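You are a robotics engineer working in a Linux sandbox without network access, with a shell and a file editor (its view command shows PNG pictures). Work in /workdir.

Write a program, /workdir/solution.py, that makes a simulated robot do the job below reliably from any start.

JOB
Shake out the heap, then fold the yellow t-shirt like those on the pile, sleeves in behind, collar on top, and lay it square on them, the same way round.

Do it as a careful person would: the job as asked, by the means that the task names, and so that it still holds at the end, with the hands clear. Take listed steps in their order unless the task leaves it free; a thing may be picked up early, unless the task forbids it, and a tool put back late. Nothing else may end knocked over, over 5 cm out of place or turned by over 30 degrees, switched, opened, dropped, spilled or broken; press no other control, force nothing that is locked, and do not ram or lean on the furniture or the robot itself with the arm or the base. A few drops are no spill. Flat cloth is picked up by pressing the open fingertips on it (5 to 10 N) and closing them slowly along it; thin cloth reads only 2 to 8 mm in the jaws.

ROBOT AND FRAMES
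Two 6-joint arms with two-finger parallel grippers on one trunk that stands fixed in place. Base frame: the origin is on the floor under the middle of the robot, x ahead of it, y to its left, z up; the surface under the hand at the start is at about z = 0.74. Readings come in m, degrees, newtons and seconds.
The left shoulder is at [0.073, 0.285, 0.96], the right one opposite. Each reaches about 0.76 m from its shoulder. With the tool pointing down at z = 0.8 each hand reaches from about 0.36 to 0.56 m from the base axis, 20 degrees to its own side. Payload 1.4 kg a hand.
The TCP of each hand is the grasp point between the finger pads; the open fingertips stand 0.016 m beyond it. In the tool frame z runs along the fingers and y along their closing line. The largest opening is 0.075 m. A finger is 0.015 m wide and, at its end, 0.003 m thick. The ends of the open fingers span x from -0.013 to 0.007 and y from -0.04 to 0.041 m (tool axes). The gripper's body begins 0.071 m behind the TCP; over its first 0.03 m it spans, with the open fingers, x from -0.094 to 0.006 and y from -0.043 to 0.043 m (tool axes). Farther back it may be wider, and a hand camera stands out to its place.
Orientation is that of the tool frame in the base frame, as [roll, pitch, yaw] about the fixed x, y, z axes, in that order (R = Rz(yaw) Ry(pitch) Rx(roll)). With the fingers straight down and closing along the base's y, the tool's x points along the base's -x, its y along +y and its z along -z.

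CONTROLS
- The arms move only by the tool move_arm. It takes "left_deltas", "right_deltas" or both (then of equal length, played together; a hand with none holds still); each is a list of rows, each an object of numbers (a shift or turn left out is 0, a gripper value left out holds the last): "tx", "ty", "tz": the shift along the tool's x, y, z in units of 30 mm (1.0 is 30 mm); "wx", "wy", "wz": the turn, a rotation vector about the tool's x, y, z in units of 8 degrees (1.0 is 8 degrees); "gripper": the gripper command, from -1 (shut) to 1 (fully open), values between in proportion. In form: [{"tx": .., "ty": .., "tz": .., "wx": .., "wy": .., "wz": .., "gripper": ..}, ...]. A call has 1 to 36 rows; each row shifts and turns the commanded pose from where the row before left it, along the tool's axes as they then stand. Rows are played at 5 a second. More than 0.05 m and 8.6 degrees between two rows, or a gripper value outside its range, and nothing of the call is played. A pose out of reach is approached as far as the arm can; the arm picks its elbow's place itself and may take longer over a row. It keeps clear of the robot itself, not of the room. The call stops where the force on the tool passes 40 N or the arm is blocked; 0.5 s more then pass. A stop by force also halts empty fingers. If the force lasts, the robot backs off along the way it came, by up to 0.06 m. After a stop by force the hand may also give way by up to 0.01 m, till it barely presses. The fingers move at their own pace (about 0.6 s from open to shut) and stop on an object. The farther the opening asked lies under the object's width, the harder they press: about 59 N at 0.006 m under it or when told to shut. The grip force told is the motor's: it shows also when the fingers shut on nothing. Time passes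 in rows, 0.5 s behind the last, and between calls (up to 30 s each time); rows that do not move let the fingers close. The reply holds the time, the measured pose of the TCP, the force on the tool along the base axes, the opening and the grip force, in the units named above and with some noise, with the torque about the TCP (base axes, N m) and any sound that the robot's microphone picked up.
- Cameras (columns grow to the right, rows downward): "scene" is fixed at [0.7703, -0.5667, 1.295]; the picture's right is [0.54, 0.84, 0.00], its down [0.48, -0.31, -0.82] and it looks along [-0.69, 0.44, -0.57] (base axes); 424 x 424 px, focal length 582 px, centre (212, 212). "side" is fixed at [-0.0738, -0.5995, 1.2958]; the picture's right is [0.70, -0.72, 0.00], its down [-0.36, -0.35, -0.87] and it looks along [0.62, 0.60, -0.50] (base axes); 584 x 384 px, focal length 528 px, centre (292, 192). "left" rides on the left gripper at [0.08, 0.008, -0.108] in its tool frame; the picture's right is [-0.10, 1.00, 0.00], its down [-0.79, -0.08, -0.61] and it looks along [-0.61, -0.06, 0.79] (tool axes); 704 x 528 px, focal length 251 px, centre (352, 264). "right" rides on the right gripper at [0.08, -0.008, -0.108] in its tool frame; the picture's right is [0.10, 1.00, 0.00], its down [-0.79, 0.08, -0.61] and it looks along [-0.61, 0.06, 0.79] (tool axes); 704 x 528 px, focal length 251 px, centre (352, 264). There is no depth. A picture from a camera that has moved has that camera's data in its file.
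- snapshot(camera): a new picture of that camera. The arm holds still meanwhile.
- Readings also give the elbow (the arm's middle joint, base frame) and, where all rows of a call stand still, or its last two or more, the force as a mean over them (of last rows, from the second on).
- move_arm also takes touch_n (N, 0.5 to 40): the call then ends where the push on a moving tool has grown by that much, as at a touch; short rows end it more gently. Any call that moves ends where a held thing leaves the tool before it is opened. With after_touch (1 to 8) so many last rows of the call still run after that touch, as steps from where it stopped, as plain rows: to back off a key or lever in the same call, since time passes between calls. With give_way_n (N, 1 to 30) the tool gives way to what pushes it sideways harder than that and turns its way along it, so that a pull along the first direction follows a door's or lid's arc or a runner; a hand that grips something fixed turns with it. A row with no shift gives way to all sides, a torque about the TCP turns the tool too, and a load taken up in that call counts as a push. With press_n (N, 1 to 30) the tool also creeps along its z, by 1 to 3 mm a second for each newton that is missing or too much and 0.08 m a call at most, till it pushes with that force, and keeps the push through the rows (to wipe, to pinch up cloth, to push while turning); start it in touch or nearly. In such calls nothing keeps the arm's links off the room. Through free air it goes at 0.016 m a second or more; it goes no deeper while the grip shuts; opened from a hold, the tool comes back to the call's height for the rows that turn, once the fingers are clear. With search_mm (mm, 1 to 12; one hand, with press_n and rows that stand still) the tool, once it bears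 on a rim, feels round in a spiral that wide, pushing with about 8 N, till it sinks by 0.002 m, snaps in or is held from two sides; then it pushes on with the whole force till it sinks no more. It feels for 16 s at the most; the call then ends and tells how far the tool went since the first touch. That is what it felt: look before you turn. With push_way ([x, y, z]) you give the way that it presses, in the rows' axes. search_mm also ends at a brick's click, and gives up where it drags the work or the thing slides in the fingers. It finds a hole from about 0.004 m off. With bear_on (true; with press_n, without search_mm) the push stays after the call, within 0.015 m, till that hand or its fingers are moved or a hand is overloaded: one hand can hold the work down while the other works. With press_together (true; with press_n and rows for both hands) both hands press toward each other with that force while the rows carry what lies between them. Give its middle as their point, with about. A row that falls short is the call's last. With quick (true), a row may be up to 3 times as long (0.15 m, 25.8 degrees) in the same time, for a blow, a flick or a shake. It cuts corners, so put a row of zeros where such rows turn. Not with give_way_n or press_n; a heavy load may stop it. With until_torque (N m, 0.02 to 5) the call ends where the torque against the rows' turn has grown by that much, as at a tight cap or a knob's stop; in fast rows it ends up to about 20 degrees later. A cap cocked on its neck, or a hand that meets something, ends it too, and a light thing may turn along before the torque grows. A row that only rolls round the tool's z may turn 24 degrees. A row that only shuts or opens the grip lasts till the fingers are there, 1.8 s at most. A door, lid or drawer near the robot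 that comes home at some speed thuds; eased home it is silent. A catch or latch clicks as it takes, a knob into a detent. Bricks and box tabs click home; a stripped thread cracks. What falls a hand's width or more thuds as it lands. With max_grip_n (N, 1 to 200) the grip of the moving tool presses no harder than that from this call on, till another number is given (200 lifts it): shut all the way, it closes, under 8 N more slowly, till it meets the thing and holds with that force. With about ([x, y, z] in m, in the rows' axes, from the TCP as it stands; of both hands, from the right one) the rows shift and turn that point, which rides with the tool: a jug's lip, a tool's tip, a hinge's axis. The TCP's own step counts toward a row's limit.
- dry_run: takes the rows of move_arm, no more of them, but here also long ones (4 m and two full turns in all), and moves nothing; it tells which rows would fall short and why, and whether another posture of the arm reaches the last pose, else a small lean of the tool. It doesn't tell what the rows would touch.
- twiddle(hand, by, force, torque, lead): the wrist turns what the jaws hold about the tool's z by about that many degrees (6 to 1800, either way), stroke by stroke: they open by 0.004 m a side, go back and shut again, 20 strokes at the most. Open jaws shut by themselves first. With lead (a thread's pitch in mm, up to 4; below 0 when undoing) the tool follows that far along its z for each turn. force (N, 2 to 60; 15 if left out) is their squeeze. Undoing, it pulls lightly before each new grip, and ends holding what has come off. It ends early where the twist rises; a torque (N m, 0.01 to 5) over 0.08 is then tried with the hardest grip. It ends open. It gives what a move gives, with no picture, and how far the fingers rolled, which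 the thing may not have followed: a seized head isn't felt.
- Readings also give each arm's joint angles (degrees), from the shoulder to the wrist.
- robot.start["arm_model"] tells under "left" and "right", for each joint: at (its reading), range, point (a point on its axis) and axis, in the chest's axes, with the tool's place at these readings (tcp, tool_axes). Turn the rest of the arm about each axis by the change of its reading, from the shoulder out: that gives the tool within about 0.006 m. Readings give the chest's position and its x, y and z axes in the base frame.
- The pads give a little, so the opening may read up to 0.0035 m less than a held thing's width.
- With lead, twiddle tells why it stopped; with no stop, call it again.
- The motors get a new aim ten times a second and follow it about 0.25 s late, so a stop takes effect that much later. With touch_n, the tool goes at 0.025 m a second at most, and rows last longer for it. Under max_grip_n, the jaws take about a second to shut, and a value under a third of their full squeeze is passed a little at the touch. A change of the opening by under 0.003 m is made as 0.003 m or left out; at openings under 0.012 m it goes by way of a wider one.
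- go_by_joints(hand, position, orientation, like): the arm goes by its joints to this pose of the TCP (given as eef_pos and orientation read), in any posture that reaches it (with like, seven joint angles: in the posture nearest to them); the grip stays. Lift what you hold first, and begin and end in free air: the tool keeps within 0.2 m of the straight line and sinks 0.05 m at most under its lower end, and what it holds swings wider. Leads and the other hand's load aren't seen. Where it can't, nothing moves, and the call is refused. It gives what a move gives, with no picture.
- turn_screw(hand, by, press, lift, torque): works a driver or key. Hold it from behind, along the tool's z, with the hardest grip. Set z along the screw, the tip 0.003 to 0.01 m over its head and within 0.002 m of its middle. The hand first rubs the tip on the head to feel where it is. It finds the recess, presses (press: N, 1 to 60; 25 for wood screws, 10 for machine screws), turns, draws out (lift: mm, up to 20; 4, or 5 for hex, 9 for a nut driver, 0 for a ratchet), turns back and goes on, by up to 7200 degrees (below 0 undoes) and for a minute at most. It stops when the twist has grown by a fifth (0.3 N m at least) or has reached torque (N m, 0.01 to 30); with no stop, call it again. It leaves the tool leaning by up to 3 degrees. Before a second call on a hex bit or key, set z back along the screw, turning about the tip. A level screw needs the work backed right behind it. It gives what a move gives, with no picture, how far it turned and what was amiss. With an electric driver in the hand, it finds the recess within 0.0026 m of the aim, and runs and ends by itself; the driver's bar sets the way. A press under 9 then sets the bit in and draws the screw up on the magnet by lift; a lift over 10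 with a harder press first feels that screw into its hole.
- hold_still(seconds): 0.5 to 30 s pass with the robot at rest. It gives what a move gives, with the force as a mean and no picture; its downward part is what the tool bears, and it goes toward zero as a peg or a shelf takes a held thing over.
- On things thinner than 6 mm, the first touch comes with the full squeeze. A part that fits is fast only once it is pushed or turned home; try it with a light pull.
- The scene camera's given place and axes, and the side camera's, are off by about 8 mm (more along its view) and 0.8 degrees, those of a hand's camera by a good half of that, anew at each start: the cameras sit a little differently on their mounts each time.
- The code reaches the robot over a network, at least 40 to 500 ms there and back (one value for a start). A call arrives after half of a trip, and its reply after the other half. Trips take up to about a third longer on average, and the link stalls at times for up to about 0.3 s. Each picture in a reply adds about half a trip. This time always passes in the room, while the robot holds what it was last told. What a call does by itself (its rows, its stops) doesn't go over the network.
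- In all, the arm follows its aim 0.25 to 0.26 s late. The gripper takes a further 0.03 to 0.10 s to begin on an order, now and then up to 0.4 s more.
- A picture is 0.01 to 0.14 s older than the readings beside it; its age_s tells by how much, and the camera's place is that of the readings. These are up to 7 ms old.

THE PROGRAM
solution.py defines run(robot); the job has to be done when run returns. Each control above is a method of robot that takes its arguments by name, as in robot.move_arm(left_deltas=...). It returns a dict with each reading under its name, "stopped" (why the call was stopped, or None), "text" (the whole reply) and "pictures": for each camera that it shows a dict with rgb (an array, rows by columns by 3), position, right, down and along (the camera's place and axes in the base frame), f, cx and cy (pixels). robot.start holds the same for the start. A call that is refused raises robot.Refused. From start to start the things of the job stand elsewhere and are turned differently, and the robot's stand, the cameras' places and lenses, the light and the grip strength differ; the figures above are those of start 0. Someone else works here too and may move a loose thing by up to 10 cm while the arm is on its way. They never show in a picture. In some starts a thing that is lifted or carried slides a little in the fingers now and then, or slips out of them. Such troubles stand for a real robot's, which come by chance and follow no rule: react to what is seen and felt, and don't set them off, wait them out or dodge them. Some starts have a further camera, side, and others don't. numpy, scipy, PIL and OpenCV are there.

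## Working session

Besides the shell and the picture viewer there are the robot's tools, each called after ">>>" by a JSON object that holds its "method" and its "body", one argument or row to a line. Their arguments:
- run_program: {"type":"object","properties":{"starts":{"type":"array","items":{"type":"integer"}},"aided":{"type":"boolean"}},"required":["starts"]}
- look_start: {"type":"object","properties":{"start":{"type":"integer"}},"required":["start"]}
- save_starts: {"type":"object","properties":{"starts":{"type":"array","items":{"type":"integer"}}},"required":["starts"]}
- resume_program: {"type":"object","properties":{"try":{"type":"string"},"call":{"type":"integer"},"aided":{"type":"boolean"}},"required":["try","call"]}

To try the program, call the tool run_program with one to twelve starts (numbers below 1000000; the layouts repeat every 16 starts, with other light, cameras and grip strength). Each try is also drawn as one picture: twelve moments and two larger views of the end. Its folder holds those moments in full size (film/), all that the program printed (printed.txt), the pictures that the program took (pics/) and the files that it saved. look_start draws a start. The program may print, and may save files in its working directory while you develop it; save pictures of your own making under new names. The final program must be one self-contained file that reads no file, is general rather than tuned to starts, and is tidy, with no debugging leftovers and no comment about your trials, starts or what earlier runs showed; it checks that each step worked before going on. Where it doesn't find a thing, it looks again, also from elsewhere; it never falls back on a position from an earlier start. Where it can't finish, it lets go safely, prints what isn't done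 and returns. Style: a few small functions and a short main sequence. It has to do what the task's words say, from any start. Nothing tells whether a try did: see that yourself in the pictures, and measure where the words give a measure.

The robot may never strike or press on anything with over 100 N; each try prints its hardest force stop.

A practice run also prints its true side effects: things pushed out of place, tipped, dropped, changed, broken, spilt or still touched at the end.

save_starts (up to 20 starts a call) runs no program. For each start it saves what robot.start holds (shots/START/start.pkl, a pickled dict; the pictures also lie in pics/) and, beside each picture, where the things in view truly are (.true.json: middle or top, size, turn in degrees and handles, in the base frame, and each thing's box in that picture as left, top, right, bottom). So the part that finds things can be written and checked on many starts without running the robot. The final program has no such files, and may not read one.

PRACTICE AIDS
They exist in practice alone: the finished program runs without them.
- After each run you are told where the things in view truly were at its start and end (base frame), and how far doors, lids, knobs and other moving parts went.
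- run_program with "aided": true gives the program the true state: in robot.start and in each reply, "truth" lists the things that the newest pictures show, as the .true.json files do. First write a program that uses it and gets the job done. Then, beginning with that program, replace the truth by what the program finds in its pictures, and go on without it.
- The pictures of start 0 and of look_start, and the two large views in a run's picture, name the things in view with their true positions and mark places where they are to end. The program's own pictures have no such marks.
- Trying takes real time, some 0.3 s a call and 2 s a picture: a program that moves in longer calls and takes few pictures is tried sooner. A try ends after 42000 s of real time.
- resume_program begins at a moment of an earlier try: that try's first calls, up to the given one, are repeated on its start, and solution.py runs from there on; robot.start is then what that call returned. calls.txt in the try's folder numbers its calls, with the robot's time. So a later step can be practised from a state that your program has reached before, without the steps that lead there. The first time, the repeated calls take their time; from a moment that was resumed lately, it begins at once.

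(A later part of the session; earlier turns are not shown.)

```bash
cd /workdir; python3 final.py; cat src/a_head.py src/b_arm.py
```

```text
"""Shake out a crumpled t-shirt, fold it and lay it on the pile of folded ones."""
import itertools
from collections import namedtuple

import cv2
import numpy as np
from scipy.ndimage import distance_transform_edt, map_coordinates
from scipy.optimize import least_squares
from scipy.spatial import cKDTree
from scipy.spatial.transform import Rotation

cv2.setNumThreads(1)

HANDS = ("left", "right")
TABLE = 0.74
WIDE_OPEN = 0.075


# ---------------------------------------------------------------- the arms
# A pose is [x, y, z, tilt, side, roll]: the point between the fingertips, the outward tilt
# of the hand in the plane of its arm, and the angles of the last two joints.

SHOULDER = {"left": np.array([0.06, 0.3, 0.96]), "right": np.array([0.06, -0.3, 0.96])}
DOWN = np.diag([-1.0, 1.0, -1.0])
UPPER_ARM, FOREARM, FOREARM_BEND = 0.264, 0.2522, 13.76
TCP_TO_TIP, WRIST_TO_TIP = np.array([-0.003, 0.0, 0.016]), np.array([0.041, 0.0, 0.182])
JOINT_LOW = np.array([-140, -80, 35, -83, -80, -113])
JOINT_HIGH = np.array([140, 112, 165, 83, 80, 113])


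def turn(axis, degrees):
    c, s = np.cos(np.radians(degrees)), np.sin(np.radians(degrees))
    return np.array({"x": [[1, 0, 0], [0, c, -s], [0, s, c]],
                     "y": [[c, 0, s], [0, 1, 0], [-s, 0, c]],
                     "z": [[c, -s, 0], [s, c, 0], [0, 0, 1]]}[axis])


def heading(v):
    return np.degrees(np.arctan2(v[1], v[0]))


def links(q):
    """Upper arm, forearm and hand as vectors in the arm's plane, and the tool's axes."""
    wrist = turn("y", q[1] + q[2] + q[3] - 180)
    axes = wrist @ turn("x", q[4]) @ turn("z", q[5]) @ DOWN
    return (turn("y", q[1])[:, 2] * UPPER_ARM, turn("y", q[1] + q[2] - FOREARM_BEND)[:, 2] * FOREARM,
            axes @ WRIST_TO_TIP - 0.074 * wrist[:, 2], axes)


def tool_at(hand, q):
    upper, fore, rest, axes = links(q)
    plane = turn("z", q[0])
    return SHOULDER[hand] + plane @ (upper + fore + rest + [0.02, 0, 0]), plane @ axes


def sag(q):
    """How far the joints give under the arm's weight, in degrees."""
    upper, fore, rest = (v[0] for v in links(q)[:3])
    return np.array([0, 1.05 * upper + 0.67 * fore + 0.3 * rest, 0.67 * fore + 0.3 * rest, 1.6 * rest, 0, 0])


def joints_for(hand, pose):
    """Joint angles for a pose; an arm that is too short for it comes out overstretched."""
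    tilt, side, roll = pose[3:]
    rest = links([0, 0, 0, 180 - tilt, side, roll])[2]
    x, y, z = pose[:3] - SHOULDER[hand]
    out = np.sqrt(max(x * x + y * y - rest[1] ** 2, 1e-6))
    r, z = out - 0.02 - rest[0], z - rest[2]
    straight = (r * r + z * z - UPPER_ARM ** 2 - FOREARM ** 2) / (2 * UPPER_ARM * FOREARM)
    elbow = np.arccos(np.clip(straight, -1, 1)) - max(straight - 1, 0)
    q1 = heading([z, r]) - heading([UPPER_ARM + FOREARM * np.cos(elbow), FOREARM * np.sin(elbow)])
    q2 = np.degrees(elbow) + FOREARM_BEND
    return np.array([heading([x, y]) - heading([out, rest[1]]), q1, q2, 180 - tilt - q1 - q2, side, roll])


def pose_of(hand, position, axes):
    plane = turn("z", -heading(position - axes @ WRIST_TO_TIP - SHOULDER[hand])) @ axes
    tilt, side = heading([-plane[2, 2], plane[0, 2]]), np.degrees(np.arcsin(plane[1, 2]))
    roll = heading(((turn("y", -tilt) @ turn("x", side)).T @ plane @ DOWN)[:, 0])
    return np.array([*position, tilt, side, roll])


def in_reach(hand, pose):
    q = joints_for(hand, pose)
    return bool(np.all((q > JOINT_LOW) & (q < JOINT_HIGH)))


def within_reach(hand, pose):
    """The pose, with the hand tilted just as far as the arm needs."""
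    tilted = (pose + np.array([0, 0, 0, more, 0, 0]) for more in sorted(range(-30, 50), key=abs))
    return next((one for one in tilted if in_reach(hand, one)), np.array(pose, float))


def raised(poses, by):
    return {hand: pose + np.array([0, 0, by, 0, 0, 0]) for hand, pose in poses.items()}


View = namedtuple("View", "rgb place axes f centre")


class Interrupted(Exception):
    """A move was stopped, or a step did not have its effect."""


class Empty(Interrupted):
    """The cloth is not in the fingers."""


class Rig:
    """The robot, moved and read in true coordinates."""

    def __init__(self, robot):
        self.robot, self.reading = robot, robot.start
        self.errors = {hand: np.zeros(12) for hand in HANDS}   # joint zeros, camera shift, camera turn
        self.opening = dict.fromkeys(HANDS, WIDE_OPEN)
        self.mount, self.adrift = {}, False
        self.take_over()

    def read_tool(self, hand):
        axes = Rotation.from_euler("xyz", self.reading[hand + "_orientation"], degrees=True).as_matrix()
        return self.reading[hand + "_eef_pos"] + axes @ TCP_TO_TIP, axes

    def read_joints(self, hand):
        return joints_for(hand, pose_of(hand, *self.read_tool(hand)))

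    def true_tool(self, hand):
        q = self.read_joints(hand)
        return tool_at(hand, q + sag(q) + self.errors[hand][:6])

    def width(self, hand):
        return self.reading[hand + "_gripper_width"]

    def take_over(self):
        """Go on from where the hands have got to."""
        self.command = {hand: self.read_tool(hand) for hand in HANDS}
        self.pose = {hand: pose_of(hand, *self.true_tool(hand)) for hand in HANDS}

    def anchor(self):
        """A stop leaves the commanded poses in doubt; set them to those that are read."""
        self.wait(0.5)
        self.take_over()
        self.adrift = False
        for hand in HANDS:
            try:
                self.robot.go_by_joints(hand=hand, position=self.reading[hand + "_eef_pos"], like=self.reading[hand + "_joint angles"],
                                        orientation=self.reading[hand + "_orientation"])
            except self.robot.Refused as refusal:
                LOG(self, 'anchor refused', refusal)
                self.adrift = True

    def interrupt(self, reason):
        self.anchor()
        raise Interrupted(reason)

    def as_read(self, hand, q):
        return q - sag(q) - self.errors[hand][:6]

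    def command_for(self, hand, pose):
        return tool_at(hand, self.as_read(hand, joints_for(hand, within_reach(hand, pose))))

    def rows_to(self, step, quick):
        """Rows for one step, for both hands, as many as its speed and the robot's limits ask for."""
        goal = {hand: within_reach(hand, step[hand]) if hand in step else self.pose[hand] for hand in HANDS}
        opening = {hand: step.get(hand + "_opening", self.opening[hand]) for hand in HANDS}
        farthest = max(np.linalg.norm(goal[hand][:3] - self.pose[hand][:3]) for hand in HANDS)
        least = max(step.get("rows", 1), int(np.ceil(farthest / (0.2 * step.get("speed", 0.7 if quick else 0.24)))))
        for count in range(least, least + 40):
            rows, ends, fits = {hand: [] for hand in HANDS}, dict(self.command), True
            for hand, part in itertools.product(HANDS, np.arange(1, count + 1) / count):
                here, axes = ends[hand]
                if hand in step:
                    ends[hand] = self.command_for(hand, self.pose[hand] + part * (goal[hand] - self.pose[hand]))
                shift = (axes.T @ (ends[hand][0] - ends[hand][1] @ TCP_TO_TIP - here) + TCP_TO_TIP) / 0.03
                spin = Rotation.from_matrix(axes.T @ ends[hand][1]).as_rotvec(degrees=True) / 8
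                grip = (self.opening[hand] + part * (opening[hand] - self.opening[hand])) / 0.0375 - 1
                if "rows" not in step:
                    grip = opening[hand] / 0.0375 - 1
                fits &= max(np.linalg.norm(shift) / 1.65, np.linalg.norm(spin) / 1.06) < (3 if quick else 1)
                rows[hand].append(dict(zip(("tx", "ty", "tz", "wx", "wy", "wz", "gripper"),
                                           map(float, [*shift, *spin, np.clip(grip, -1, 1)]))))
            if fits:
                self.command, self.pose, self.opening = ends, goal, opening
                return rows
        raise Interrupted("no smooth way to that pose")

    def move(self, *steps, quick=False):
        """Play steps such as dict(left=pose, right_opening=0.04, speed=0.1) one after the other."""
        if self.adrift:
            self.anchor()
        parts = [self.rows_to(step, quick) for step in steps]
        rows = {hand: sum((part[hand] for part in parts), []) for hand in HANDS}
        for first in range(0, len(rows["left"]), 36):
            self.reading = self.robot.move_arm(**{hand + "_deltas": rows[hand][first:first + 36] for hand in HANDS},
                                               **({"quick": True} if quick else {}))
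            short = [line for line in self.reading["text"].splitlines() if "out of reach" in line]
            if self.reading["stopped"] or short:
                self.interrupt(self.reading["stopped"] or short[0])
        if max(np.linalg.norm(self.read_tool(hand)[0] - self.command[hand][0]) for hand in HANDS) > 0.045:
            self.interrupt("a hand did not get to its place")

    def wait(self, seconds):
        self.reading = self.robot.hold_still(seconds=seconds)

    def snapshot(self, hand):
        """A picture with the joint angles and the camera's nominal place on the hand."""
        picture = self.robot.snapshot(camera=hand)["pictures"][hand]
        position, axes = self.read_tool(hand)
        if hand not in self.mount:
            camera = np.stack([picture[key] for key in ("right", "down", "along")], 1)
            self.mount[hand] = axes.T @ (picture["position"] - position), Rotation.from_matrix(axes.T @ camera).as_matrix()
        return hand, self.read_joints(hand), picture

    def camera(self, hand, q, errors):
        position, axes = tool_at(hand, q + sag(q) + errors[:6])
        place, camera = self.mount[hand]
        return (position + axes @ (place + errors[6:9]),
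                axes @ Rotation.from_rotvec(errors[9:], degrees=True).as_matrix() @ camera)

    def view(self, shot):
        hand, q, picture = shot
        return View(picture["rgb"], *self.camera(hand, q, self.errors[hand]), picture["f"],
                    np.array([picture["cx"], picture["cy"]]) - 0.5)

    def see(self, hand):
        return self.view(self.snapshot(hand))
```

```bash
cd /workdir; cat src/d_see.py src/e_scene.py
```

```text
# ---------------------------------------------------------------- seeing
# Places on the table are complex numbers x + iy. Pictures are redrawn as maps of the table top,
# whose rows run along x and whose columns run along y.

CELL, MAP_CORNER, MAP_SHAPE = 0.002, -0.8j, (400, 620)
MAP = MAP_CORNER + CELL * (np.arange(MAP_SHAPE[0])[:, None] + 1j * np.arange(MAP_SHAPE[1]))


def towards(degrees):
    return np.exp(1j * np.radians(degrees))


def read_map(values, places):
    cells = (np.ravel(places) - MAP_CORNER) / CELL
    return map_coordinates(values, [cells.real, cells.imag], np.float32, order=1, mode="nearest").reshape(np.shape(places))


def disc(diameter):
    return cv2.getStructuringElement(cv2.MORPH_ELLIPSE, (2 * round(diameter / CELL / 2) + 1,) * 2)


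def largest_patch(mask):
    count, labels, stats, _ = cv2.connectedComponentsWithStats(np.uint8(mask), connectivity=4)
    return labels == 1 + stats[1:, cv2.CC_STAT_AREA].argmax() if count > 1 else np.zeros(mask.shape, bool)


def yellow(rgb):
    hue, saturation, value = cv2.split(cv2.cvtColor(cv2.GaussianBlur(rgb, (3, 3), 0), cv2.COLOR_RGB2HSV))
    return (hue >= 11) & (hue <= 29) & (saturation > 135) & (value > 25)


def pink(rgb):
    red, green, blue = cv2.split(np.log(cv2.GaussianBlur(np.float32(rgb), (3, 3), 0) + 8))
    return (red - green > 0.2) & (red + blue - 2 * green > 0.3) & (red > 4)


def table_map(view, height=TABLE + 0.003):
    """The picture as seen from above at this height, and where the table is really in sight."""
    seen = np.float32((np.dstack([MAP.real, MAP.imag, np.full(MAP_SHAPE, height)]) - view.place) @ view.axes)
    pixels = np.float32(view.f * seen[..., :2] / np.maximum(seen[..., 2:], 1e-3) + view.centre)
    free = np.uint8(~gripper_mask(view) | (view.rgb.max(2) > 110) | yellow(view.rgb) | pink(view.rgb))
    free = cv2.erode(free, np.ones((5, 5)))
    return cv2.remap(view.rgb, pixels, None, cv2.INTER_LINEAR), cv2.remap(free, pixels, None, cv2.INTER_NEAREST) > 0


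def mosaic(maps):
    """One map out of several, each filling the gaps of those before it."""
    whole = np.zeros(MAP_SHAPE + (3,), np.uint8)
    for rgb, seen in maps[::-1]:
        whole[seen] = rgb[seen]
    return whole


def bare_table(rgb, seen):
    """The plain, pale ground round the shirt, with the shirt's own place."""
    light = np.log(cv2.GaussianBlur(np.float32(rgb), (0, 0), 1.2) + 8)
    even = cv2.morphologyEx(light, cv2.MORPH_GRADIENT, np.ones((5, 5))).max(2) < 0.12
    plain = cv2.morphologyEx(np.uint8(seen & even & (np.ptp(light, axis=2) < 0.4) & (rgb.max(2) > 90)),
                             cv2.MORPH_OPEN, disc(0.05))
    return largest_patch(plain | cv2.dilate(np.uint8(largest_patch(yellow(rgb) & seen)), disc(0.05)))


def trace(corners, step=0.004):
    """Evenly spaced points along a line that runs anticlockwise, over their outward normals."""
    length = np.r_[0, np.cumsum(abs(np.diff(corners)))]
    along = np.arange(step / 2, length[-1], step)
    ahead = np.interp(along + step, length, corners) - np.interp(along - step, length, corners)
    return np.array([np.interp(along, length, corners), -1j * ahead / np.maximum(abs(ahead), 1e-9)])


def outline(mask):
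    contours = cv2.findContours(np.uint8(mask), cv2.RETR_EXTERNAL, cv2.CHAIN_APPROX_NONE)[0]
    columns, rows = max(contours, key=len)[:, 0].T
    corners = np.convolve(np.pad(MAP[rows, columns], (2, 3), "wrap"), np.ones(5) / 5, "valid")
    points, normals = trace(corners, 0.003)
    return np.array([points + normals * CELL / 2, normals])


class Fit(namedtuple("Fit", "origin way share")):
    """Where a pattern lies and points, and what share of it was found there."""

    def at(self, points):
        return self.origin + self.way * points

    def own(self, places):
        return (places - self.origin) / self.way


def match(edge, pattern, headings=(-180, 180)):
    """Lay a pattern, or a part of one, on an outline so that as much of it as possible coincides."""
    def spread(points, normals):
        return np.c_[points.real, points.imag, 0.012 * normals.real, 0.012 * normals.imag]

    def guess(way):
        i, j = np.nonzero((edge[1, ::2, None] * np.conj(way * pattern[1, ::2])).real > 0.92)
        votes = edge[0, ::2][i] - way * pattern[0, ::2][j]
        low = edge[0].mean() - 0.6 - 0.6j
        tally = np.histogram2d((votes - low).real, (votes - low).imag, 200, [[0, 1.2]] * 2)[0]
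        tally = cv2.GaussianBlur(tally, (0, 0), 1.0)
        return Fit(low + 0.006 * (complex(*np.unravel_index(tally.argmax(), tally.shape)) + 0.5 + 0.5j), way, tally.max())

    def refine(fit):
        for scale in np.geomspace(0.015, 0.005, 8):
            points = fit.at(pattern[0])
            distance, nearest = tree.query(spread(points, fit.way * pattern[1]))
            goals, normals = edge[:, nearest]
            weight, middle = 1 / (1 + (distance / scale) ** 2), points.mean()
            terms = (np.array([1 + 0 * points, 1j + 0 * points, 1j * (points - middle), goals - points]) * normals.conj()).real
            x, y, spin = np.linalg.lstsq((terms[:3] * weight).T, terms[3] * weight, rcond=0.003)[0]
            fit = Fit(middle + (fit.origin - middle) * np.exp(1j * spin) + x + 1j * y, fit.way * np.exp(1j * spin),
                      np.mean(1 / (1 + (distance / 0.01) ** 4)))
        return fit

    tree = cKDTree(spread(*edge))
    guesses = sorted(map(guess, towards(np.arange(*headings, 6))), key=lambda fit: -fit.share)
    fits = [fit if abs(fit.way - first.way) < 0.35 else fit._replace(share=0) for first in guesses[:10] for fit in [refine(first)]]
    return max(fits, key=lambda fit: fit.share)


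# ---------------------------------------------------------------- the shirt's pattern
# From between the collar's tips; real parts point away from the hem, imaginary parts to the left.

NECK, SHOULDER_END, SLEEVE_END = -0.017 + 0.066j, -0.046 + 0.137j, -0.109 + 0.246j
CUFF_END, ARMPIT, HEM_END = -0.194 + 0.198j, -0.18 + 0.163j, -0.42 + 0.155j
COLLAR = [NECK.conjugate(), -0.052j, -0.009 - 0.03j, -0.011, -0.009 + 0.03j, 0.052j, NECK]
SLEEVE = [SHOULDER_END, SLEEVE_END, CUFF_END, ARMPIT]


def mirrored(corners):
    return list(np.conj(corners[::-1]))


def both_sides(side):
    return trace(mirrored(side) + COLLAR + side + [np.conj(side[-1])])


HALF_LENGTH, HALF_WIDTH = 0.215, 0.084
FLANK = [-0.21 + 0.16j, -0.38 + 0.155j]
FLAT = np.hstack([trace([SHOULDER_END.conjugate()] + COLLAR + [SHOULDER_END]), trace(FLANK), trace(mirrored(FLANK))])
LEFT_TOP = trace(COLLAR + SLEEVE)
RIGHT_TOP = trace(mirrored(SLEEVE) + COLLAR)
HEM = trace([HEM_END + 0.12 + 0.004j, HEM_END, HEM_END.conjugate(), HEM_END.conjugate() + 0.12 - 0.004j])
STRIP = both_sides([-0.027 + 1j * HALF_WIDTH, -0.42 + 0.08j])
FOLDED = both_sides([-0.022 + 0.087j, -0.208 + 0.085j, -0.215 + 0.05j])


def stray(edge, fit, pattern):
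    """The greatest distance between an outline and a pattern laid on it."""
    distances = abs(edge[0][:, None] - fit.at(pattern[0]))
    return max(distances.min(0).max(), distances.min(1).max())


def neckline(rgb, shirt):
    """The deep round seam that only the collar's front has: how dark it shows, and its centre."""
    light = np.log(cv2.GaussianBlur(np.float32(rgb[..., :2]).sum(2), (0, 0), 0.6) + 8)
    light[~yellow(rgb)] = np.nan
    centres = shirt.at(np.arange(-0.03, 0.026, 0.0015)[:, None] + 1j * np.arange(-0.036, 0.037, 0.0015)).ravel()
    arcs = -shirt.way * np.arange(0.035, 0.066, 0.0025)[:, None] * towards(np.linspace(-60, 60, 48))
    rings = read_map(light, centres[:, None, None] + arcs)
    darker = np.nan_to_num((rings[:, :-4] + rings[:, 4:]) / 2 - rings[:, 2:-2])
    all_along = np.sort(darker.reshape(len(centres), -1, 6, 8).mean(3))[..., 1].max(1)
    return all_along.max(), centres[all_along.argmax()]


# ---------------------------------------------------------------- the table and what is on it

PILE_TOP, PILE_SIZE = TABLE + 0.042, np.array([0.229, 0.189])
OVER_PILE = {"left": [0.27, 0.06, 1.135, 27, 11, -110], "right": [0.30, -0.425, 1.115, 22, 26, -110]}
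OVER_SHIRT = [0.38, -0.04, 1.115, 28, -30, 105]
PARKED = {"left": np.array([0.3, 0.33, 1.05, 15, 0, 0]), "right": np.array([0.26, -0.55, 1.05, 15, 0, 0])}


def flat(position):
    return complex(*position[:2])


def unit(way):
    return way / abs(way)


def area(mask):
    return mask.sum() * CELL ** 2


def distance_to(mask):
    """Distance to a region of the map; below zero within it."""
    return CELL * (distance_transform_edt(~mask) - distance_transform_edt(mask))


class Scene:
    """What the hand cameras have shown of the table."""

    def __init__(self):
        self.bare, self.pile, self.obstacles = np.zeros(MAP_SHAPE, bool), None, []

    def look(self, rig):
        """Find the shirt and the pile, from other places too if need be."""
        for shift in ([0, 0], [0.05, 0.06], [0.03, -0.06]):
            aside = np.r_[shift, 0, 0, 0, 0]
            rig.move(*travel(rig, self, {hand: OVER_PILE[hand] + aside for hand in HANDS}, WIDE_OPEN))
            over_pile, right = rig.see("left"), rig.see("right")
            rig.move({"left": OVER_SHIRT + aside})
            if self.find([right, rig.see("left"), over_pile]):
                return self.map_free_room()
        raise Interrupted("the yellow t-shirt or the pile is not in sight")

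    def find(self, views):
        self.views, self.maps = views, [table_map(view) for view in views]
        self.seen_by = {"right": largest_patch(yellow(mosaic(self.maps))),
                        "left": largest_patch(yellow(mosaic(self.maps[1:] + self.maps[:1])))}
        self.shirt = self.seen_by["left"] & self.seen_by["right"]
        top = largest_patch(pink(self.at_height(PILE_TOP - 0.007)))
        if area(top) > 0.028:
            self.pile = match(outline(top), FOLDED)
        return self.pile is not None and area(self.shirt) > 0.005

    def at_height(self, height):
        return mosaic([table_map(view, height) for view in self.views[::-1]])

    def map_free_room(self):
        self.bare |= np.any([bare_table(*one) for one in self.maps], 0)
        beside = self.pile.own(MAP) + HALF_LENGTH / 2
        self.to_pile = distance_to((abs(beside.real) < 0.115) & (abs(beside.imag) < 0.1))
        free = cv2.morphologyEx(np.uint8(self.bare | (self.to_pile < 0.05)), cv2.MORPH_CLOSE, disc(0.02))
        in_the_way = cv2.morphologyEx(free, cv2.MORPH_OPEN, disc(0.12)) == 0
        self.to_things = distance_to(in_the_way & (MAP.real > 0.3) & (MAP.imag < 0.25))
        to_edge = distance_to(in_the_way & (MAP.real <= 0.3))
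        self.crowding = np.max([0 * to_edge, 0.015 - self.to_things, 0.4 * (0.01 - to_edge), 0.015 - self.to_pile], 0)
        self.obstacles = [(self.to_pile, PILE_TOP, 0), (self.to_things, 1.0, 0.25)]

    def collar(self, shirt):
        """The place between the collar's tips, or None unless the collar shows its front."""
        darkness, centres = map(np.array, zip(*(neckline(rgb, shirt) for rgb, _ in self.maps)))
        LOG(RIG[0], 'neckline', darkness)
        if darkness.mean() > 0.033:
            below = centres[darkness > 0.033].mean() - 0.045 * shirt.way
            return self.edge_from("right", below, shirt.way) + 0.011 * shirt.way

    def edge_from(self, hand, inside, way):
        """Where a line from within the shirt leaves it, as this hand's camera sees it."""
        line = inside + way * np.arange(0, 0.3, 0.001)
        return line[np.argmax(read_map(np.float32(self.seen_by[hand]), line) < 0.5)]

    def on_cloth(self, place):
        inner = MAP[cv2.erode(np.uint8(self.shirt), disc(0.02)) > 0]
        return inner[abs(inner - place).argmin()]

    def awkward(self, hand, places):
        """By how much places on the table lie too near or too far for a pinch of this hand."""
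        away = abs(places - flat(SHOULDER[hand]))
        return np.max([0 * away, away - 0.605, 0.17 - away, 2 * (0.22 - places.real),
                       2 * (0.04 - read_map(self.to_pile, places)), 0.04 - read_map(self.to_things, places)], 0)

    def best_place(self, shape, aim, touched, far):
        """Where a shape lies free, with its touched places handy and its far place within the left hand's reach."""
        origins = (np.arange(0.19, 0.355, 0.01)[:, None] + 1j * np.arange(-0.5, 0, 0.01)).reshape(-1, 1, 1)
        turns = np.arange(-30, 31, 5)[:, None]

        def at(points):
            return origins + towards(aim + turns) * np.atleast_1d(points)

        rim = trace(np.r_[shape, shape[0]], 0.04)[0]
        excess = [0.8 * read_map(self.crowding, at(np.r_[rim, (rim[::3] + rim.mean()) / 2, rim.mean()])),
                  np.maximum(abs(at(far) - flat(SHOULDER["left"])) - 0.7, 0), 2 * np.maximum(0.22 - at(far).real, 0),
                  *(self.awkward(hand, at(touched[hand])) for hand in HANDS)]
        cost = sum((part ** 2).sum(2) for part in excess)
        cost += (0.0005 * turns.T) ** 2 + (0.05 * abs(origins[:, 0] - 0.22 + 0.2j)) ** 2
        i, j = np.unravel_index(cost.argmin(), cost.shape)
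        return Fit(origins[i, 0, 0], towards(aim + turns[j, 0]), cost.min())


# ---------------------------------------------------------------- postures
# Each arm is covered with balls (x, y, z, radius) in the axes of its upper arm, forearm, wrist and tool.

BALLS = [np.array(part) for part in (
    [[0, 0, 0.1, 0.06], [0, 0, 0.167, 0.057], [0, 0, 0.231, 0.07]],
    [[-0.06, 0, 0.033, 0.104], [0, 0, 0.14, 0.056], [-0.007, 0, 0.206, 0.058], [0.006, 0, 0.252, 0.063]],
    [[0.066, 0, -0.076, 0.047]],
    [[-0.012, 0, -0.025, 0.034], [-0.002, 0.03, -0.07, 0.019], [-0.002, -0.03, -0.07, 0.019], [-0.077, 0.024, -0.082, 0.026],
     [-0.077, -0.024, -0.082, 0.026], [-0.055, 0, -0.17, 0.042], [0.09, 0, -0.138, 0.019], [0.027, 0, -0.143, 0.021]])]
RADII = np.vstack(BALLS)[:, 3]
OF_HAND, BEHIND_FINGERS = slice(8, None), slice(9, None)


def balls(hand, q):
    upper, fore, rest, axes = links(q)
    frames = [(0, turn("y", q[1])), (upper, turn("y", q[1] + q[2] - FOREARM_BEND)),
              (upper + fore, turn("y", q[1] + q[2] + q[3] - 180)), (upper + fore + rest, axes)]
    centres = np.vstack([origin + part[:, :3] @ frame.T for part, (origin, frame) in zip(BALLS, frames)])
    return SHOULDER[hand] + (centres + [0.02, 0, 0]) @ turn("z", q[0]).T


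def from_trunk(x, y, z):
    """Distance from the beam that carries the arms, and from their two posts."""
    ahead, above = x - 0.159, abs(z - 0.83) - 0.027
    within = np.minimum(np.maximum(ahead, above), 0) * (abs(y) < 0.44)
    beam = np.linalg.norm(np.maximum([ahead, abs(y) - 0.44, above], 0), axis=0) + within
    return np.minimum(beam, np.linalg.norm([x - 0.054, abs(y) - 0.3, np.maximum(z - 0.977, 0)], axis=0) - 0.06)


def strain(rig, scene, joints, margin=0.025):
    """By how much the arms go beyond their ranges, into each other and into the things around, in metres."""
    left, right = (balls(hand, rig.as_read(hand, joints[hand])) for hand in HANDS)
    between = np.linalg.norm(left[:, None] - right, axis=2) - RADII[:, None] - RADII
    trunk = from_trunk(*np.vstack([left[OF_HAND], right[OF_HAND]]).T) - np.tile(RADII[OF_HAND], 2)
    tight = np.r_[-between.ravel(), margin - trunk]
    x, y, z = np.vstack([balls(hand, joints[hand])[BEHIND_FINGERS] for hand in HANDS]).T
    things = [np.maximum(read_map(distance, x + 1j * y) + slope * (z - TABLE), z - top)
              for distance, top, slope in scene.obstacles]
    room = np.min(things + [z - TABLE - 0.01], 0) - np.tile(RADII[BEHIND_FINGERS], 2)
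    beyond = [0.002 * (np.maximum(JOINT_LOW - q, q - JOINT_HIGH) + 1.5) for q in joints.values()]
    return np.maximum(0, np.concatenate([np.maximum(tight, 0.08 * (tight + 0.02)), 0.002 - room, *beyond]))


def pointing(closing, lean=0):
    """Axes of a hand that closes along one way and leans from the vertical by a vector in degrees."""
    leaning = Rotation.from_rotvec([np.imag(lean), -np.real(lean), 0], degrees=True).as_matrix()
    return leaning @ turn("z", np.angle(closing, deg=True) - 90) @ DOWN


def postures(rig, scene, places, height, wanted, before=None):
    """Poses with the fingertips at these places and as near the wanted axes as the arms and the room allow.

    They follow on from the poses before; without those, they are for a pinch, with both fingertips level.
    """
    heights = np.broadcast_to(height, len(places))
    tips = {hand: np.array([place.real, place.imag, z]) for (hand, place), z in zip(places.items(), heights)}
    first = np.array([(before[hand] if before else within_reach(hand, pose_of(hand, tips[hand], wanted[hand])))[3:]
                      for hand in tips])
    ideal = np.array([wanted[hand] for hand in tips])

    def poses(change):
        return {hand: np.r_[tips[hand], angles] for hand, angles in zip(tips, first + change.reshape(-1, 3))}

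    def misses(change):
        joints = {hand: joints_for(hand, pose) for hand, pose in {**rig.pose, **poses(change)}.items()}
        axes = np.array([tool_at(hand, joints[hand])[1] for hand in tips])
        twist = axes[:, 0, 1] * ideal[:, 1, 1] - axes[:, 1, 1] * ideal[:, 0, 1]
        return np.r_[300 * strain(rig, scene, joints, 0.025 if before else 0.033), 30 * (not before) * axes[:, 2, 1],
                     (axes - ideal).ravel(), 3 * twist, 0.008 * change]

    tried = []
    for tilt in (0, 25, -20):
        tried.append(least_squares(misses, np.tile([tilt, 0.0, 0.0], len(tips)), x_scale=15.0, max_nfev=30, xtol=1e-3, ftol=1e-3))
        found = min(tried, key=lambda one: one.cost)
        if np.abs(found.fun[:-13 * len(tips)]).max() < 1.5:
            break
    else:
        LOG(rig, 'strained', bool(before), np.round(list(places.values()), 3), np.round(height, 3), np.abs(found.fun).argmax(), np.abs(found.fun).max().round(1), found.x)
        if not before and np.abs(found.fun[:-13 * len(tips)]).max() > 3:
            raise Interrupted("out of reach")
    return poses(found.x)


def travel(rig, scene, goal, opening):
    """Steps that take empty hands to these poses: both at once, or one first if that keeps them clearer."""
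    def tightness(route):
        worst, here = 0, rig.pose
        for stop in route:
            there = {**here, **stop}
            for part in np.linspace(0.1, 1, 10):
                poses = {hand: within_reach(hand, here[hand] + part * (there[hand] - here[hand])) for hand in HANDS}
                worst = max(worst, strain(rig, scene, {hand: joints_for(hand, poses[hand]) for hand in HANDS}).max())
            here = there
        return worst + 0.005 * len(route)

    routes = [[goal]] + [[{hand: poses[hand]}, goal] for poses in (goal, PARKED) for hand in goal]
    first, *rest = min(routes, key=tightness)
    return [{**first, **{hand + "_opening": opening for hand in goal}}, *rest]
```

```bash
cd /workdir; cat dev/dbg.py dev/exp11.py dev/variant.txt; cat dev/t6.py dev/t7.py dev/lib.py; cat dev/strips2.py; ls runs | tail -20; cat runs/050_start78/log.txt | tail -30
```

```text
# ================= dev only
import pickle, time, traceback, os
LOGF = open('log.txt', 'w', buffering=1); T0 = time.time(); DUMPN = [0]; TRUTH = [None]; RIG = [None]; CALLF = open('calls.pkl', 'wb')
np.set_printoptions(precision=3, suppress=True, linewidth=170)
def LOG(rig, *a): print(('%6.1f %5.0f ' % (rig.reading['t'], time.time() - T0) + ' '.join(map(str, a))).replace('np.float64', ''), file=LOGF)
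def tshirt(r):
    for t in r.get('truth') or []:
        if t['name'].startswith('yellow'): return t
class Spy:
    def __init__(s, robot): s.r = robot; s.n = 0
    def __getattr__(s, k):
        v = getattr(s.r, k)
        if k in ('start', 'Refused'): return v
        def f(**kw):
            out = v(**kw); s.n += 1; TRUTH[0] = tshirt(out) or TRUTH[0]
            if k != 'snapshot':
                pickle.dump((s.n, k, kw, {a: b for a, b in out.items() if a != 'pictures'}, dict(RIG[0].command), dict(RIG[0].pose)), CALLF); CALLF.flush()
            return out
        return f
def DUMP(rig, tag, views=(), fixed=False):
    DUMPN[0] += 1; name = 'd%02d_%s' % (DUMPN[0], tag); ims = []
    if fixed:
        for c in ('scene', 'side'):
            try: s = rig.robot.snapshot(camera=c); cv2.imwrite(name + '_' + c + '.jpg', s['pictures'][c]['rgb'][..., ::-1])
            except Exception: pass
    t = TRUTH[0]
    if views: pickle.dump(dict(views=[(cv2.imencode('.png', v.rgb)[1],) + tuple(v[1:]) for v in views], truth=t, errors=rig.errors, mount=rig.mount, pose=rig.pose), open(name + '.pkl', 'wb'))
    LOG(rig, name, 'call', rig.robot.n, *(('open', t['lies_open'], 'own', t['own_corners'], 'neck', t['neck'], 'top', t['top_z']) if t else ()))
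V = {}
import glob, re
def calls_of(d):
    fh = open(d + '/calls.pkl', 'rb'); L = []
    try:
        while 1: L.append(pickle.load(fh))
    except Exception: return L
def load_dump(f):
    d = pickle.load(open(f, 'rb')); d['views'] = [View(cv2.imdecode(v[0], 1), *v[1:]) for v in d['views']]; return d
def resumed(rig):
    """Rebuild rig and scene at the moment that was resumed."""
    st = rig.robot.start; here = os.path.basename(os.getcwd()); k = re.search(r'start(\d+)', here).group(1)
    for d in sorted(glob.glob('/workdir/runs/*_start' + k + '*')):
        if d.endswith(here) or not os.path.exists(d + '/calls.pkl'): continue
        c = [c for c in calls_of(d) if len(c) > 5 and abs(c[3]['t'] - st['t']) < 0.15 and np.abs(np.subtract(c[3]['left_eef_pos'] + c[3]['right_eef_pos'], list(st['left_eef_pos']) + list(st['right_eef_pos']))).max() < 0.002]
        if c: break
    else: raise RuntimeError('no such moment %s %s' % (st['t'], here))
    c = c[0]; rig.command, rig.pose = c[4], c[5]; scene = Scene(); fresh = False
    rig.opening = {h: (c[2][h + '_deltas'][-1]['gripper'] + 1) * .0375 for h in HANDS}
    if os.path.exists(d + '/scene0.pkl'): scene, rig.errors, rig.mount = (lambda s, e, m: ((scene.__dict__.update(s), scene)[1], e, m))(*pickle.load(open(d + '/scene0.pkl', 'rb')))
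    for line in open(d + '/log.txt'):
        m = re.search(r'(d\d+_after\S*) call (\d+)', line)
        if m and int(m.group(2)) <= c[0] + 1:
            D = load_dump(d + '/' + m.group(1) + '.pkl'); rig.errors, rig.mount = D['errors'], D['mount']; scene.find(D['views']); scene.map_free_room(); fresh = int(m.group(2)) == c[0] + 1; TRUTH[0] = D['truth']
    pickle.dump((dict(bare=scene.bare, pile=scene.pile and tuple(scene.pile)), rig.errors, rig.mount), open('scene0.pkl', 'wb'))
    if type(scene.pile) is tuple: scene.pile = Fit(*scene.pile)
    LOG(rig, 'resumed', d, c[0], fresh)
    if not fresh: scene.look(rig)
    return scene
def variant(table):
    n = int(os.path.basename(os.getcwd())[:3]); V.update(table.get(n, {})); return n
NAMES = dict(shake_out='shake', spread_by_sleeves='sleeves', lay_flat='flat', fold_sides='sides', fold_onto_pile='pile', take_off_pile='off')
def PEEK(rig, tag):
    if not V.get('peek'): return
    DUMPN[0] += 1
    for c in ('left', 'right', 'scene', 'side'):
        try: cv2.imwrite('p%02d_%s_%s.jpg' % (DUMPN[0], tag, c), rig.robot.snapshot(camera=c)['pictures'][c]['rgb'][..., ::-1])
        except Exception: pass
    WHERE(rig, tag, False)
def WHERE(rig, tag, snap=True):
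    if snap: rig.robot.snapshot(camera='right')
    l, r = (rig.true_tool(h)[0] for h in HANDS); t = TRUTH[0]; w = unit(flat(l - r)) / 1j
    f = lambda p: (lambda o: '(%d,%d,%d)' % (1e3 * o.real, 1e3 * o.imag, 1e3 * (p[2] - (l + r)[2] / 2)))((flat(p) - flat(l + r) / 2) / w)
    if t: LOG(rig, 'where', tag, 'span %d dz %d' % (1e3 * abs(flat(l - r)), 1e3 * (l - r)[2]), 'neck', f(t['neck']), 'own', *map(f, t['own_corners']))
def TRYHANG(rig, hold):
    h0, s0, sw = hold.height, hold.span, dict(hold.sideways)
    def go(tag, dz=0, ds=0, l=0, r=0):
        hold.span = s0 + ds; hold.sideways = dict(left=sw['left'] - l, right=sw['right'] + r)
        hold.move({**hold.step(hold.middle, hold.way, h0 + np.array([dz, -dz]) / 2), 'rows': 3}, {'rows': 2}); WHERE(rig, tag)
    go('dz+15', dz=.015); go('back'); go('l+10', l=10); go('r+10', r=10); go('span-20', ds=-.02); go('back'); hold.height = h0
def pat_down(rig, scene): pass
def resumed2(rig):
    k = re.search(r'start(\d+)', os.getcwd()).group(1)
    if int(k) < 76: return resumed(rig)
    scene = Scene()
    for f in sorted(glob.glob('/workdir/runs/048_start%s/d0[1-4]*.pkl' % k)):
        D = load_dump(f); rig.errors, rig.mount = D['errors'], D['mount']; scene.find(D['views']); scene.map_free_room()
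    rig.anchor(); scene.look(rig); return scene
def main(rig):
    n = variant(eval(open('/workdir/dev/variant.txt').read()))
    scene = resumed2(rig); LOG(rig, V); DUMP(rig, 'after_start', scene.views)
    done = [shake_out, spread_by_sleeves, lay_flat]
    for k in range(V.get('steps', 1)):
        step = next_step(scene, done)
        if step is None or step[0].__name__ in V.get('not', ('shake_out', 'take_off_pile')): break
        step[0](rig, scene, V.get('failed', 0), *step[1:]); done.append(step[0])
        if step[0] is not fold_onto_pile: scene.look(rig)
        DUMP(rig, 'after_' + NAMES[step[0].__name__], scene.views)
    LOG(rig, next_step(scene, done) and 'more')
def run(robot):
    rig = RIG[0] = Rig(Spy(robot))
    try: main(rig)
    except Exception as e:
        LOG(rig, traceback.format_exc()); print(repr(e)[:150])
{49:dict(peek=1)}
from lib import *
import lib
class R: start=pickle.load(open('/workdir/shots/0/start.pkl','rb'))
def scene_of(s):
    sc=Scene(); sc.__dict__.update(s['scene']); sc.pile=Fit(*sc.pile); sc.obstacles=[(sc.to_pile,PILE_TOP,0),(sc.to_things,1.,.25)]; return sc
def dry(sc,fn,*a):
    rig=Rig(R()); rig.pose={'left':np.array(OVER_SHIRT,float),'right':np.array(OVER_PILE['right'],float)}; H=[]
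    def move(*steps,quick=False):
        for s in steps: rig.pose={h:np.array(s.get(h,rig.pose[h]),float) for h in HANDS}
        H.append(rig.pose)
    rig.move=move; rig.wait=lambda s:0; rig.width=lambda h:.007; rig.true_tool=lambda h:tool_at(h,joints_for(h,rig.pose[h])); sc.look=lambda r:0; lib.on_pile=lambda s:None
    fn(rig,sc,0,*a); return H
def desc(P):
    w=unit(flat(P['left'])-flat(P['right']))/1j; ax=axes_at(P)
    return ' '.join('%s(%3d,%3d,%3d)'%(h[0],k*np.degrees(np.arcsin((flat(ax[h][:,2])/w).imag)),np.degrees(np.arcsin((flat(ax[h][:,2])/w).real)),(np.angle(flat(ax[h][:,1])/w,deg=1)+90)%180-90) for h,k in zip(HANDS,(-1,1)))
if __name__=='__main__':
  for s in sorted(pickle.load(open('strips.pkl','rb')),key=lambda s:s['c1']-s['c0']):
    sc=scene_of(s); st=Fit(*s['strip']); H=dry(sc,fold_onto_pile,st); k,n=s['name'].split('/')
    txt=open(sorted(glob.glob('/workdir/runs/*_start%s/log.txt'%k))[-1]).read().split('d%s_after'%n)[1].split('_after')[0]
    print(s['name'],'shift %3d way %3d r %.3f'%(1e3*(s['c1']-s['c0']),np.angle(st.way,deg=1),abs(flat(H[3]['left'])-flat(SHOULDER['left']))),desc(H[3]),'|',desc(H[5]),' '.join('%s/%s'%x for x in re.findall(r"shut \[\('left', 0.00(\d+)\), \('right', 0.00(\d+)",txt)))
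from lib import *
for s in sorted(pickle.load(open('strips.pkl','rb')),key=lambda s:s['c0']):
    k,n=s['flat'].split('/')
    d=sorted(glob.glob('/workdir/runs/*_start%s'%k))[-1]
    sc=Scene()
    for f in (d+'/d01_after_None.pkl',glob.glob(d+'/d%s_*.pkl'%n)[0]): D=load(f); sc.find(D['views']); sc.map_free_room()
    e=outline(sc.shirt); whole,hem=(match(e,p,(-54,55)) for p in (FLAT,HEM)); col=sc.collar(whole) or sc.collar(hem); st=Fit(col,unit(col-hem.at(HEM_END.real)),1)
    o='way %3d whole %3d '%(np.angle(st.way,deg=1),1e3*st.own(whole.origin).imag)+'necks '+','.join('%d'%(1e3*st.own(neckline(r,whole)[1]).imag) for r,_ in sc.maps)+' sides '+' '.join('%d/%d'%tuple(1e3*st.own(sc.edge_from(h,st.at(-.32),g*st.way)).imag for g in (1j,-1j)) for h in HANDS)
    if int(k)<=75:
      txt=open(d+'/log.txt').read().split('d%s_after'%n)[1].split('_after')[0]; c0=int(re.search(r'call (\d+)',txt).group(1))
      C=[c for c in calls_of(d) if c0<c[0]<c0+19]; tp=float(re.search(r'(\S+)\s+\S+ pressed',txt).group(1)); i=min(range(len(C)),key=lambda i:abs(C[i][3]['t']-tp))
      for h in HANDS:
        o+=' '+h[0]
        for c in C[i+1:i+3]:
            p,A=rig_of(d,c[3]).true_tool(h); q=st.own(flat(p)); sg=np.sign((flat(A[:,1])/st.way).imag)
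            o+='(%d,%.0f;%.1f)'%(q.imag*1e3,(p[2]-.74)*1e3,45*A[2,1]*sg)
        o+='tw%d'%((np.angle(flat(A[:,1])/st.way/1j,deg=1)+90)%180-90)
      o+=' '+' '.join('%s/%s'%x for x in re.findall(r"shut \[\('left', 0.00(\d+)\), \('right', 0.00(\d+)",txt))+' '+re.findall(r'stretch (.*)',txt)[-1]
    print(s['name'],'%3d'%(1e3*s['c0']),o)
import sys,os,glob,re,pickle; sys.path.insert(0,'/workdir/dev')
for _f in sorted(glob.glob('/workdir/src/[a-g]_*.py')): exec(compile(open(_f).read(),_f,'exec'))
from mont import mont
LOG=DUMP=WHERE=PEEK=lambda *a,**k:None; RIG=[None]; V={}
def load(f):
    d=pickle.load(open(f,'rb')); d['views']=[View(cv2.imdecode(v[0],1),*v[1:]) for v in d['views']]; return d
def ortho(v,c,z,r=.19,n=480):
    X,Y=np.meshgrid(np.linspace(c[0]+r,c[0]-r,n),np.linspace(c[1]+r,c[1]-r,n),indexing='ij'); P=(np.dstack([X,Y,0*X+z])-v.place)@v.axes
    return cv2.remap(v.rgb,np.float32(v.f*P[...,:2]/P[...,2:]+v.centre),None,cv2.INTER_CUBIC)[...,::-1].copy()
opt=dict((a[1:]+'=').split('=')[:2] for a in sys.argv[1:] if a[0]=='-')
DIRS=sum((sorted(glob.glob('/workdir/runs/%s*'%d)) for d in sys.argv[1:] if d[0]!='-'),[])
def states(kinds):
    for d in DIRS:
        fs=sorted(glob.glob(d+'/d*_after_*.pkl')); want=[f for f in fs if re.fullmatch(kinds,f[:-4].split('after_')[1])]
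        sc=Scene()
        for f in (sorted(glob.glob('/workdir/runs/*_start%s/d01_after_None.pkl'%re.search(r'start(\d+)',d).group(1)))[-1:]+want if want else []):
            D=load(f); sc.find(D['views']); sc.map_free_room()
            if f in want: yield '%s/%s'%(re.search(r'start(\d+)',d).group(1),f.split('/')[-1][1:3]),sc,D
def calls_of(d):
    fh=open(d+'/calls.pkl','rb'); L=[]
    try:
        while 1: L.append(pickle.load(fh))
    except Exception: return L
def rig_of(d,reading):
    r=Rig.__new__(Rig); r.reading=reading; r.errors=pickle.load(open(sorted(glob.glob(d+'/d*.pkl'))[0],'rb'))['errors']; return r
"""cache strip scenes + result"""
from lib import *
prev=None; out=[]; fl=None
for name,sc,D in states('.*'):
    cl=on_pile(sc)
    if cl is None:
        if area(sc.shirt)>.105: fl=name
        if not .055<area(sc.shirt)<.085: continue
        e=outline(sc.shirt); st=match(e,STRIP,(-54,55))
        if stray(e,st,STRIP)>.035: continue
        dk,ce=zip(*(neckline(r,st) for r,_ in sc.maps)); o=st.own(np.array(ce)[np.array(dk)>.033].mean())
        S={k:v for k,v in sc.__dict__.items() if k not in('views','maps','obstacles')}; S={k:(np.float32(v) if getattr(v,'dtype',0)==np.float64 else tuple(v) if k=='pile' else v) for k,v in S.items()}; S['bare']=S['bare'].copy()
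        prev=dict(name=name,flat=fl,scene=S,strip=tuple(st._replace(origin=sc.edge_from("right", st.at(-0.1), st.way) + 0.011 * st.way)),c0=o.imag); continue
    if prev is None: continue
    best=max((neckline(sc.at_height(PILE_TOP+.025),sc.pile._replace(origin=sc.pile.at(u))) for u in (0,-.02j)),key=lambda b:b[0])
    prev['c1']=sc.pile.own(best[1]).imag; out.append(prev); prev=None
pickle.dump(out,open('strips.pkl','wb'))
047_start69
047_start70
047_start71
047_start72
047_start73
047_start74
047_start75
048_start76
048_start77
048_start78
048_start79
048_start80
048_start81
048_start82
048_start83
048_start84
048_start85
048_start86
048_start87
050_start78
 279.7  1162 {}
 279.7  1162 d01_after_start call 8 open 0.46 own [[0.224, -0.153, 0.742], [0.232, -0.195, 0.742], [0.52, -0.206, 0.743], [0.536, -0.269, 0.749]] neck [0.626, -0.267, 0.742] top 0.77
 279.7  1162 area 0.065 whole 0.39 -11 near 0.49 -5 far 0.87 -8 top 0.41 -35 other 0.56 94 stray 0.016
 288.9  1178 pressed {'left': ((11.5), 2.2, [0.432, -0.167, 0.74, 22.625, -22.424, -42.744]), 'right': ((9.7), 6.0, [0.415, -0.272, 0.74, -0.166, 39.616, 90.259])}
 289.9  1185 level {'left': ((-0.3), 5.3), 'right': ((0.4), 6.2)}
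 296.9  1262 shut [('left', 0.0045), ('right', 0.0066)]
 309.4  1385 shut [('left', 0.0045), ('right', 0.0069)]
 327.0  1556 shut [('left', 0.0048), ('right', 0.0069)]
 356.1  1745 d02_after_pile call 24 open 0.26 own [[0.441, 0.057, 0.786], [0.426, -0.005, 0.786], [0.374, 0.038, 0.792], [0.378, -0.031, 0.809]] neck [0.434, -0.036, 0.783] top 0.823
 356.1  1746 pile stray 0.035 uncovered 0.0002 neck 0.031 out 0.013 (-0.024-0.036j) [-0.012 -0.001 -0.     0.004]
 356.1  1746 more
```

```bash
cd /workdir/dev; time python3 t6.py
```

```text
76/05 shift -40 way   0 r 0.613 l( 33,  0,  0) r( 31,  0,  0) | l( 38,  6,  1) r( 37,  0,  0) 
79/34 shift -38 way -10 r 0.608 l( 37,  0,  0) r( 32,  0,  0) | l( 42,  6,  1) r( 37,  0,  0) 
76/15 shift -29 way -12 r 0.628 l( 42,  4,  6) r( 31,  0,  0) | l( 48,  6,  5) r( 38,  0,  0) Traceback (most recent call last):
  File "/workdir/dev/t6.py", line 19, in <module>
    txt=open(sorted(glob.glob('/workdir/runs/*_start%s/log.txt'%k))[-1]).read().split('d%s_after'%n)[1].split('_after')[0]
        ~~~~~~~~~~~~~~~~~~~~~~~~~~~~~~~~~~~~~~~~~~~~~~~~~~~~~~~~~~~~~~~~~~~~~~~~~~~~~~~~~~~~~~~~~~~~^^^
IndexError: list index out of range

real	0m5.442s
user	0m5.493s
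sys	0m0.144s
```

```bash
cd /workdir/dev; time python3 t7.py; cat bias.py rebuild.py
```

```text
79/14 -19 way  -4 whole   5 necks 0,0,0 sides 154/-156 160/-154
87/06 -17 way   1 whole -10 necks -9,2,9 sides 159/-151 159/-159
79/34 -17 way   1 whole   0 necks 0,0,0 sides 155/-164 159/-162
53/21 -12 way  -2 whole   4 necks -8,0,6 sides 153/-158 153/-158 l(77,4;-0.2)(80,3;0.4)tw4 r(85,0;0.0)(84,0;0.1)tw2 5/46 0.406 0.388 1.6
66/06 -10 way  -1 whole  -1 necks -4,0,5 sides 163/-150 160/-148 l(83,6;-0.6)(81,6;-0.2)tw35 r(83,-9;-0.0)(81,-8;0.1)tw2 21/48 0.407 0.388 0.3
71/07  -9 way  -1 whole  -4 necks -8,0,8 sides 159/-154 153/-157 l(82,2;-0.1)(80,2;-0.4)tw21 r(82,-1;0.2)(83,-1;0.1)tw4 36/43 0.399 0.379 2.9
86/06  -8 way  -1 whole   1 necks -4,3,1 sides 161/-152 159/-158
64/10  -8 way   2 whole  -2 necks 1,-4,1 sides 151/-160 157/-150 l(71,4;-0.0)(72,4;0.1)tw13 r(82,-8;0.3)(82,-7;0.0)tw0 38/42 0.381 0.369 -1.0
69/18  -7 way   1 whole   3 necks -9,1,5 sides 142/-161 136/-165 l(65,0;-0.7)(65,-0;-0.4)tw13 r(83,1;0.2)(84,1;-0.0)tw1 35/46 0.397 0.379 1.6
82/08  -6 way   4 whole   2 necks -7,3,3 sides 152/-161 148/-163
"""bias.py RUN..: collar offset in flat -> strip -> pile"""
from lib import *
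import lib
ims=[];labs=[]; prev=None; prevflat=None; rows=[]
for name,sc,D in states('.*'):
    cl=on_pile(sc)
    if cl is None:
        if area(sc.shirt)>.105: prevflat=D; fc=MAP[sc.shirt].mean(); continue
        if not .055<area(sc.shirt)<.085: continue
        e=outline(sc.shirt); st=match(e,STRIP,(-54,55))
        if stray(e,st,STRIP)>.035: continue
        dk,ce=zip(*(neckline(r,st) for r,_ in sc.maps)); o=st.own(np.array(ce)[np.array(dk)>.033].mean())
        ed=[(st.own(sc.edge_from('left',st.at(a),1j*st.way)).imag-o.imag,st.own(sc.edge_from('right',st.at(a),-1j*st.way)).imag-o.imag) for a in (-.06,-.14,-.215,-.29,-.37)]
        prev=(name,st,o,ed,D,MAP[sc.shirt].mean(),stray(e,st,STRIP)); continue
    if prev is None: continue
    nm,st,o,ed,SD,c0,sy=prev; prev=None
    dk,ce=neckline(sc.at_height(PILE_TOP+.025),sc.pile); ce=sc.pile.own(ce); mid=sc.pile.own(MAP[cl].mean())
    print(nm,'strip way %3d at (%.2f,%.2f) stray %2d collar %3d'%(np.angle(st.way,deg=1),st.at(-.215).real,st.at(-.215).imag,1e3*sy,1e3*o.imag),' '.join('%d/%d'%(1e3*l,1e3*r) for l,r in ed),'| pile way %3d at (%.2f,%.2f) collar %3d mid %3d'%(np.angle(sc.pile.way,deg=1),sc.pile.origin.real,sc.pile.origin.imag,1e3*ce.imag,1e3*mid.imag))
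    if re.fullmatch(opt.get('s','.*'),nm):
        c=sc.pile.at(-0.108)
        ims+=[ortho(prevflat['views'][1],[fc.real,fc.imag],.745,.28),ortho(SD['views'][1],[c0.real,c0.imag],.75,.24),ortho(D['views'][2],[c.real,c.imag],.795,.16)]; labs+=[nm]*3
mont(ims,'m1.png',6,325,labs)
"""rebuild.py RUN: dumps + log.txt for a final-build run, from its pictures (needs save_starts)."""
from lib import *
import json
NM={shake_out:'shake',spread_by_sleeves:'sleeves',lay_flat:'flat',fold_sides:'sides',fold_onto_pile:'pile',take_off_pile:'off'}
np.set_printoptions(precision=3,suppress=True,linewidth=170)
for d in DIRS:
    k=re.search(r'start(\d+)',d).group(1); st=pickle.load(open('/workdir/shots/%s/start.pkl'%k,'rb'))
    for f in glob.glob(d+'/d[0-9]*.pkl'): os.remove(f)
    class R:
        start=st
        def snapshot(s,camera): return st
    rig=Rig(R()); [rig.snapshot(h) for h in HANDS]
    fs=sorted([f for f in glob.glob(d+'/pics/*.png') if '/000_' not in f],key=lambda f:int(os.path.basename(f).split('_')[0]))
    T=[l.split()[:2] for l in open(d+'/calls.txt') if 'snapshot' in l]; shots=[]
    for f in fs:
        h=f[:-4].split('_')[-1]; p=json.load(open(f[:-3]+'json')); p['rgb']=cv2.imread(f)[...,::-1].copy()
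        A=Rotation.from_matrix(np.stack([p[x] for x in ('right','down','along')],1)).as_matrix()@rig.mount[h][1].T
        shots.append((h,joints_for(h,pose_of(h,p['position']-A@rig.mount[h][0],A)),p))
    n=fit_errors(rig,shots[:16]); L=open(d+'/log.txt','w'); i=16; sc=Scene(); done=[]; N=0; out=[]; last='None'
    def LOG(r,*a): print('%6s 0'%T[i][1],*a,file=L)
    import lib; lib.LOG=LOG
    def dump(tag,vs):
        global N; N+=1; name='d%02d_%s'%(N,tag); LOG(0,name,'call',T[i+len(vs)-1][0])
        pickle.dump(dict(views=[(cv2.imencode('.png',v.rgb)[1],)+tuple(v[1:]) for v in vs],truth=None,errors=rig.errors,mount=rig.mount),open(d+'/'+name+'.pkl','wb'))
    while i<len(shots):
        h,q,_=shots[i]; z=tool_at(h,q)[0][2]
        if z<1.06:
            out.append(h[0]); LOG(0,'tip',h,os.path.basename(fs[i])); i+=1; continue
        vs=[rig.view(shots[i+j]) for j in (1,2,0)]
        if sc.find(vs):
            sc.map_free_room()
            if last=='pile': dump('after_pile',vs); last='pat'
            else:
                dump('after_'+last,vs); s=next_step(sc,done); last=NM[s[0]] if s else 'END'; out.append(' [%d@%s]%s '%(N,T[i][1].split('.')[0],last)); done+=[s[0]] if s else []
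        i+=3
    print(k,n,''.join(out)); L.close()Traceback (most recent call last):
  File "/workdir/dev/t7.py", line 6, in <module>
    for f in (d+'/d01_after_None.pkl',glob.glob(d+'/d%s_*.pkl'%n)[0]): D=load(f); sc.find(D['views']); sc.map_free_room()
                                      ~~~~~~~~~~~~~~~~~~~~~~~~~~~^^^
IndexError: list index out of range

real	0m10.470s
user	0m10.297s
sys	0m0.368s
```

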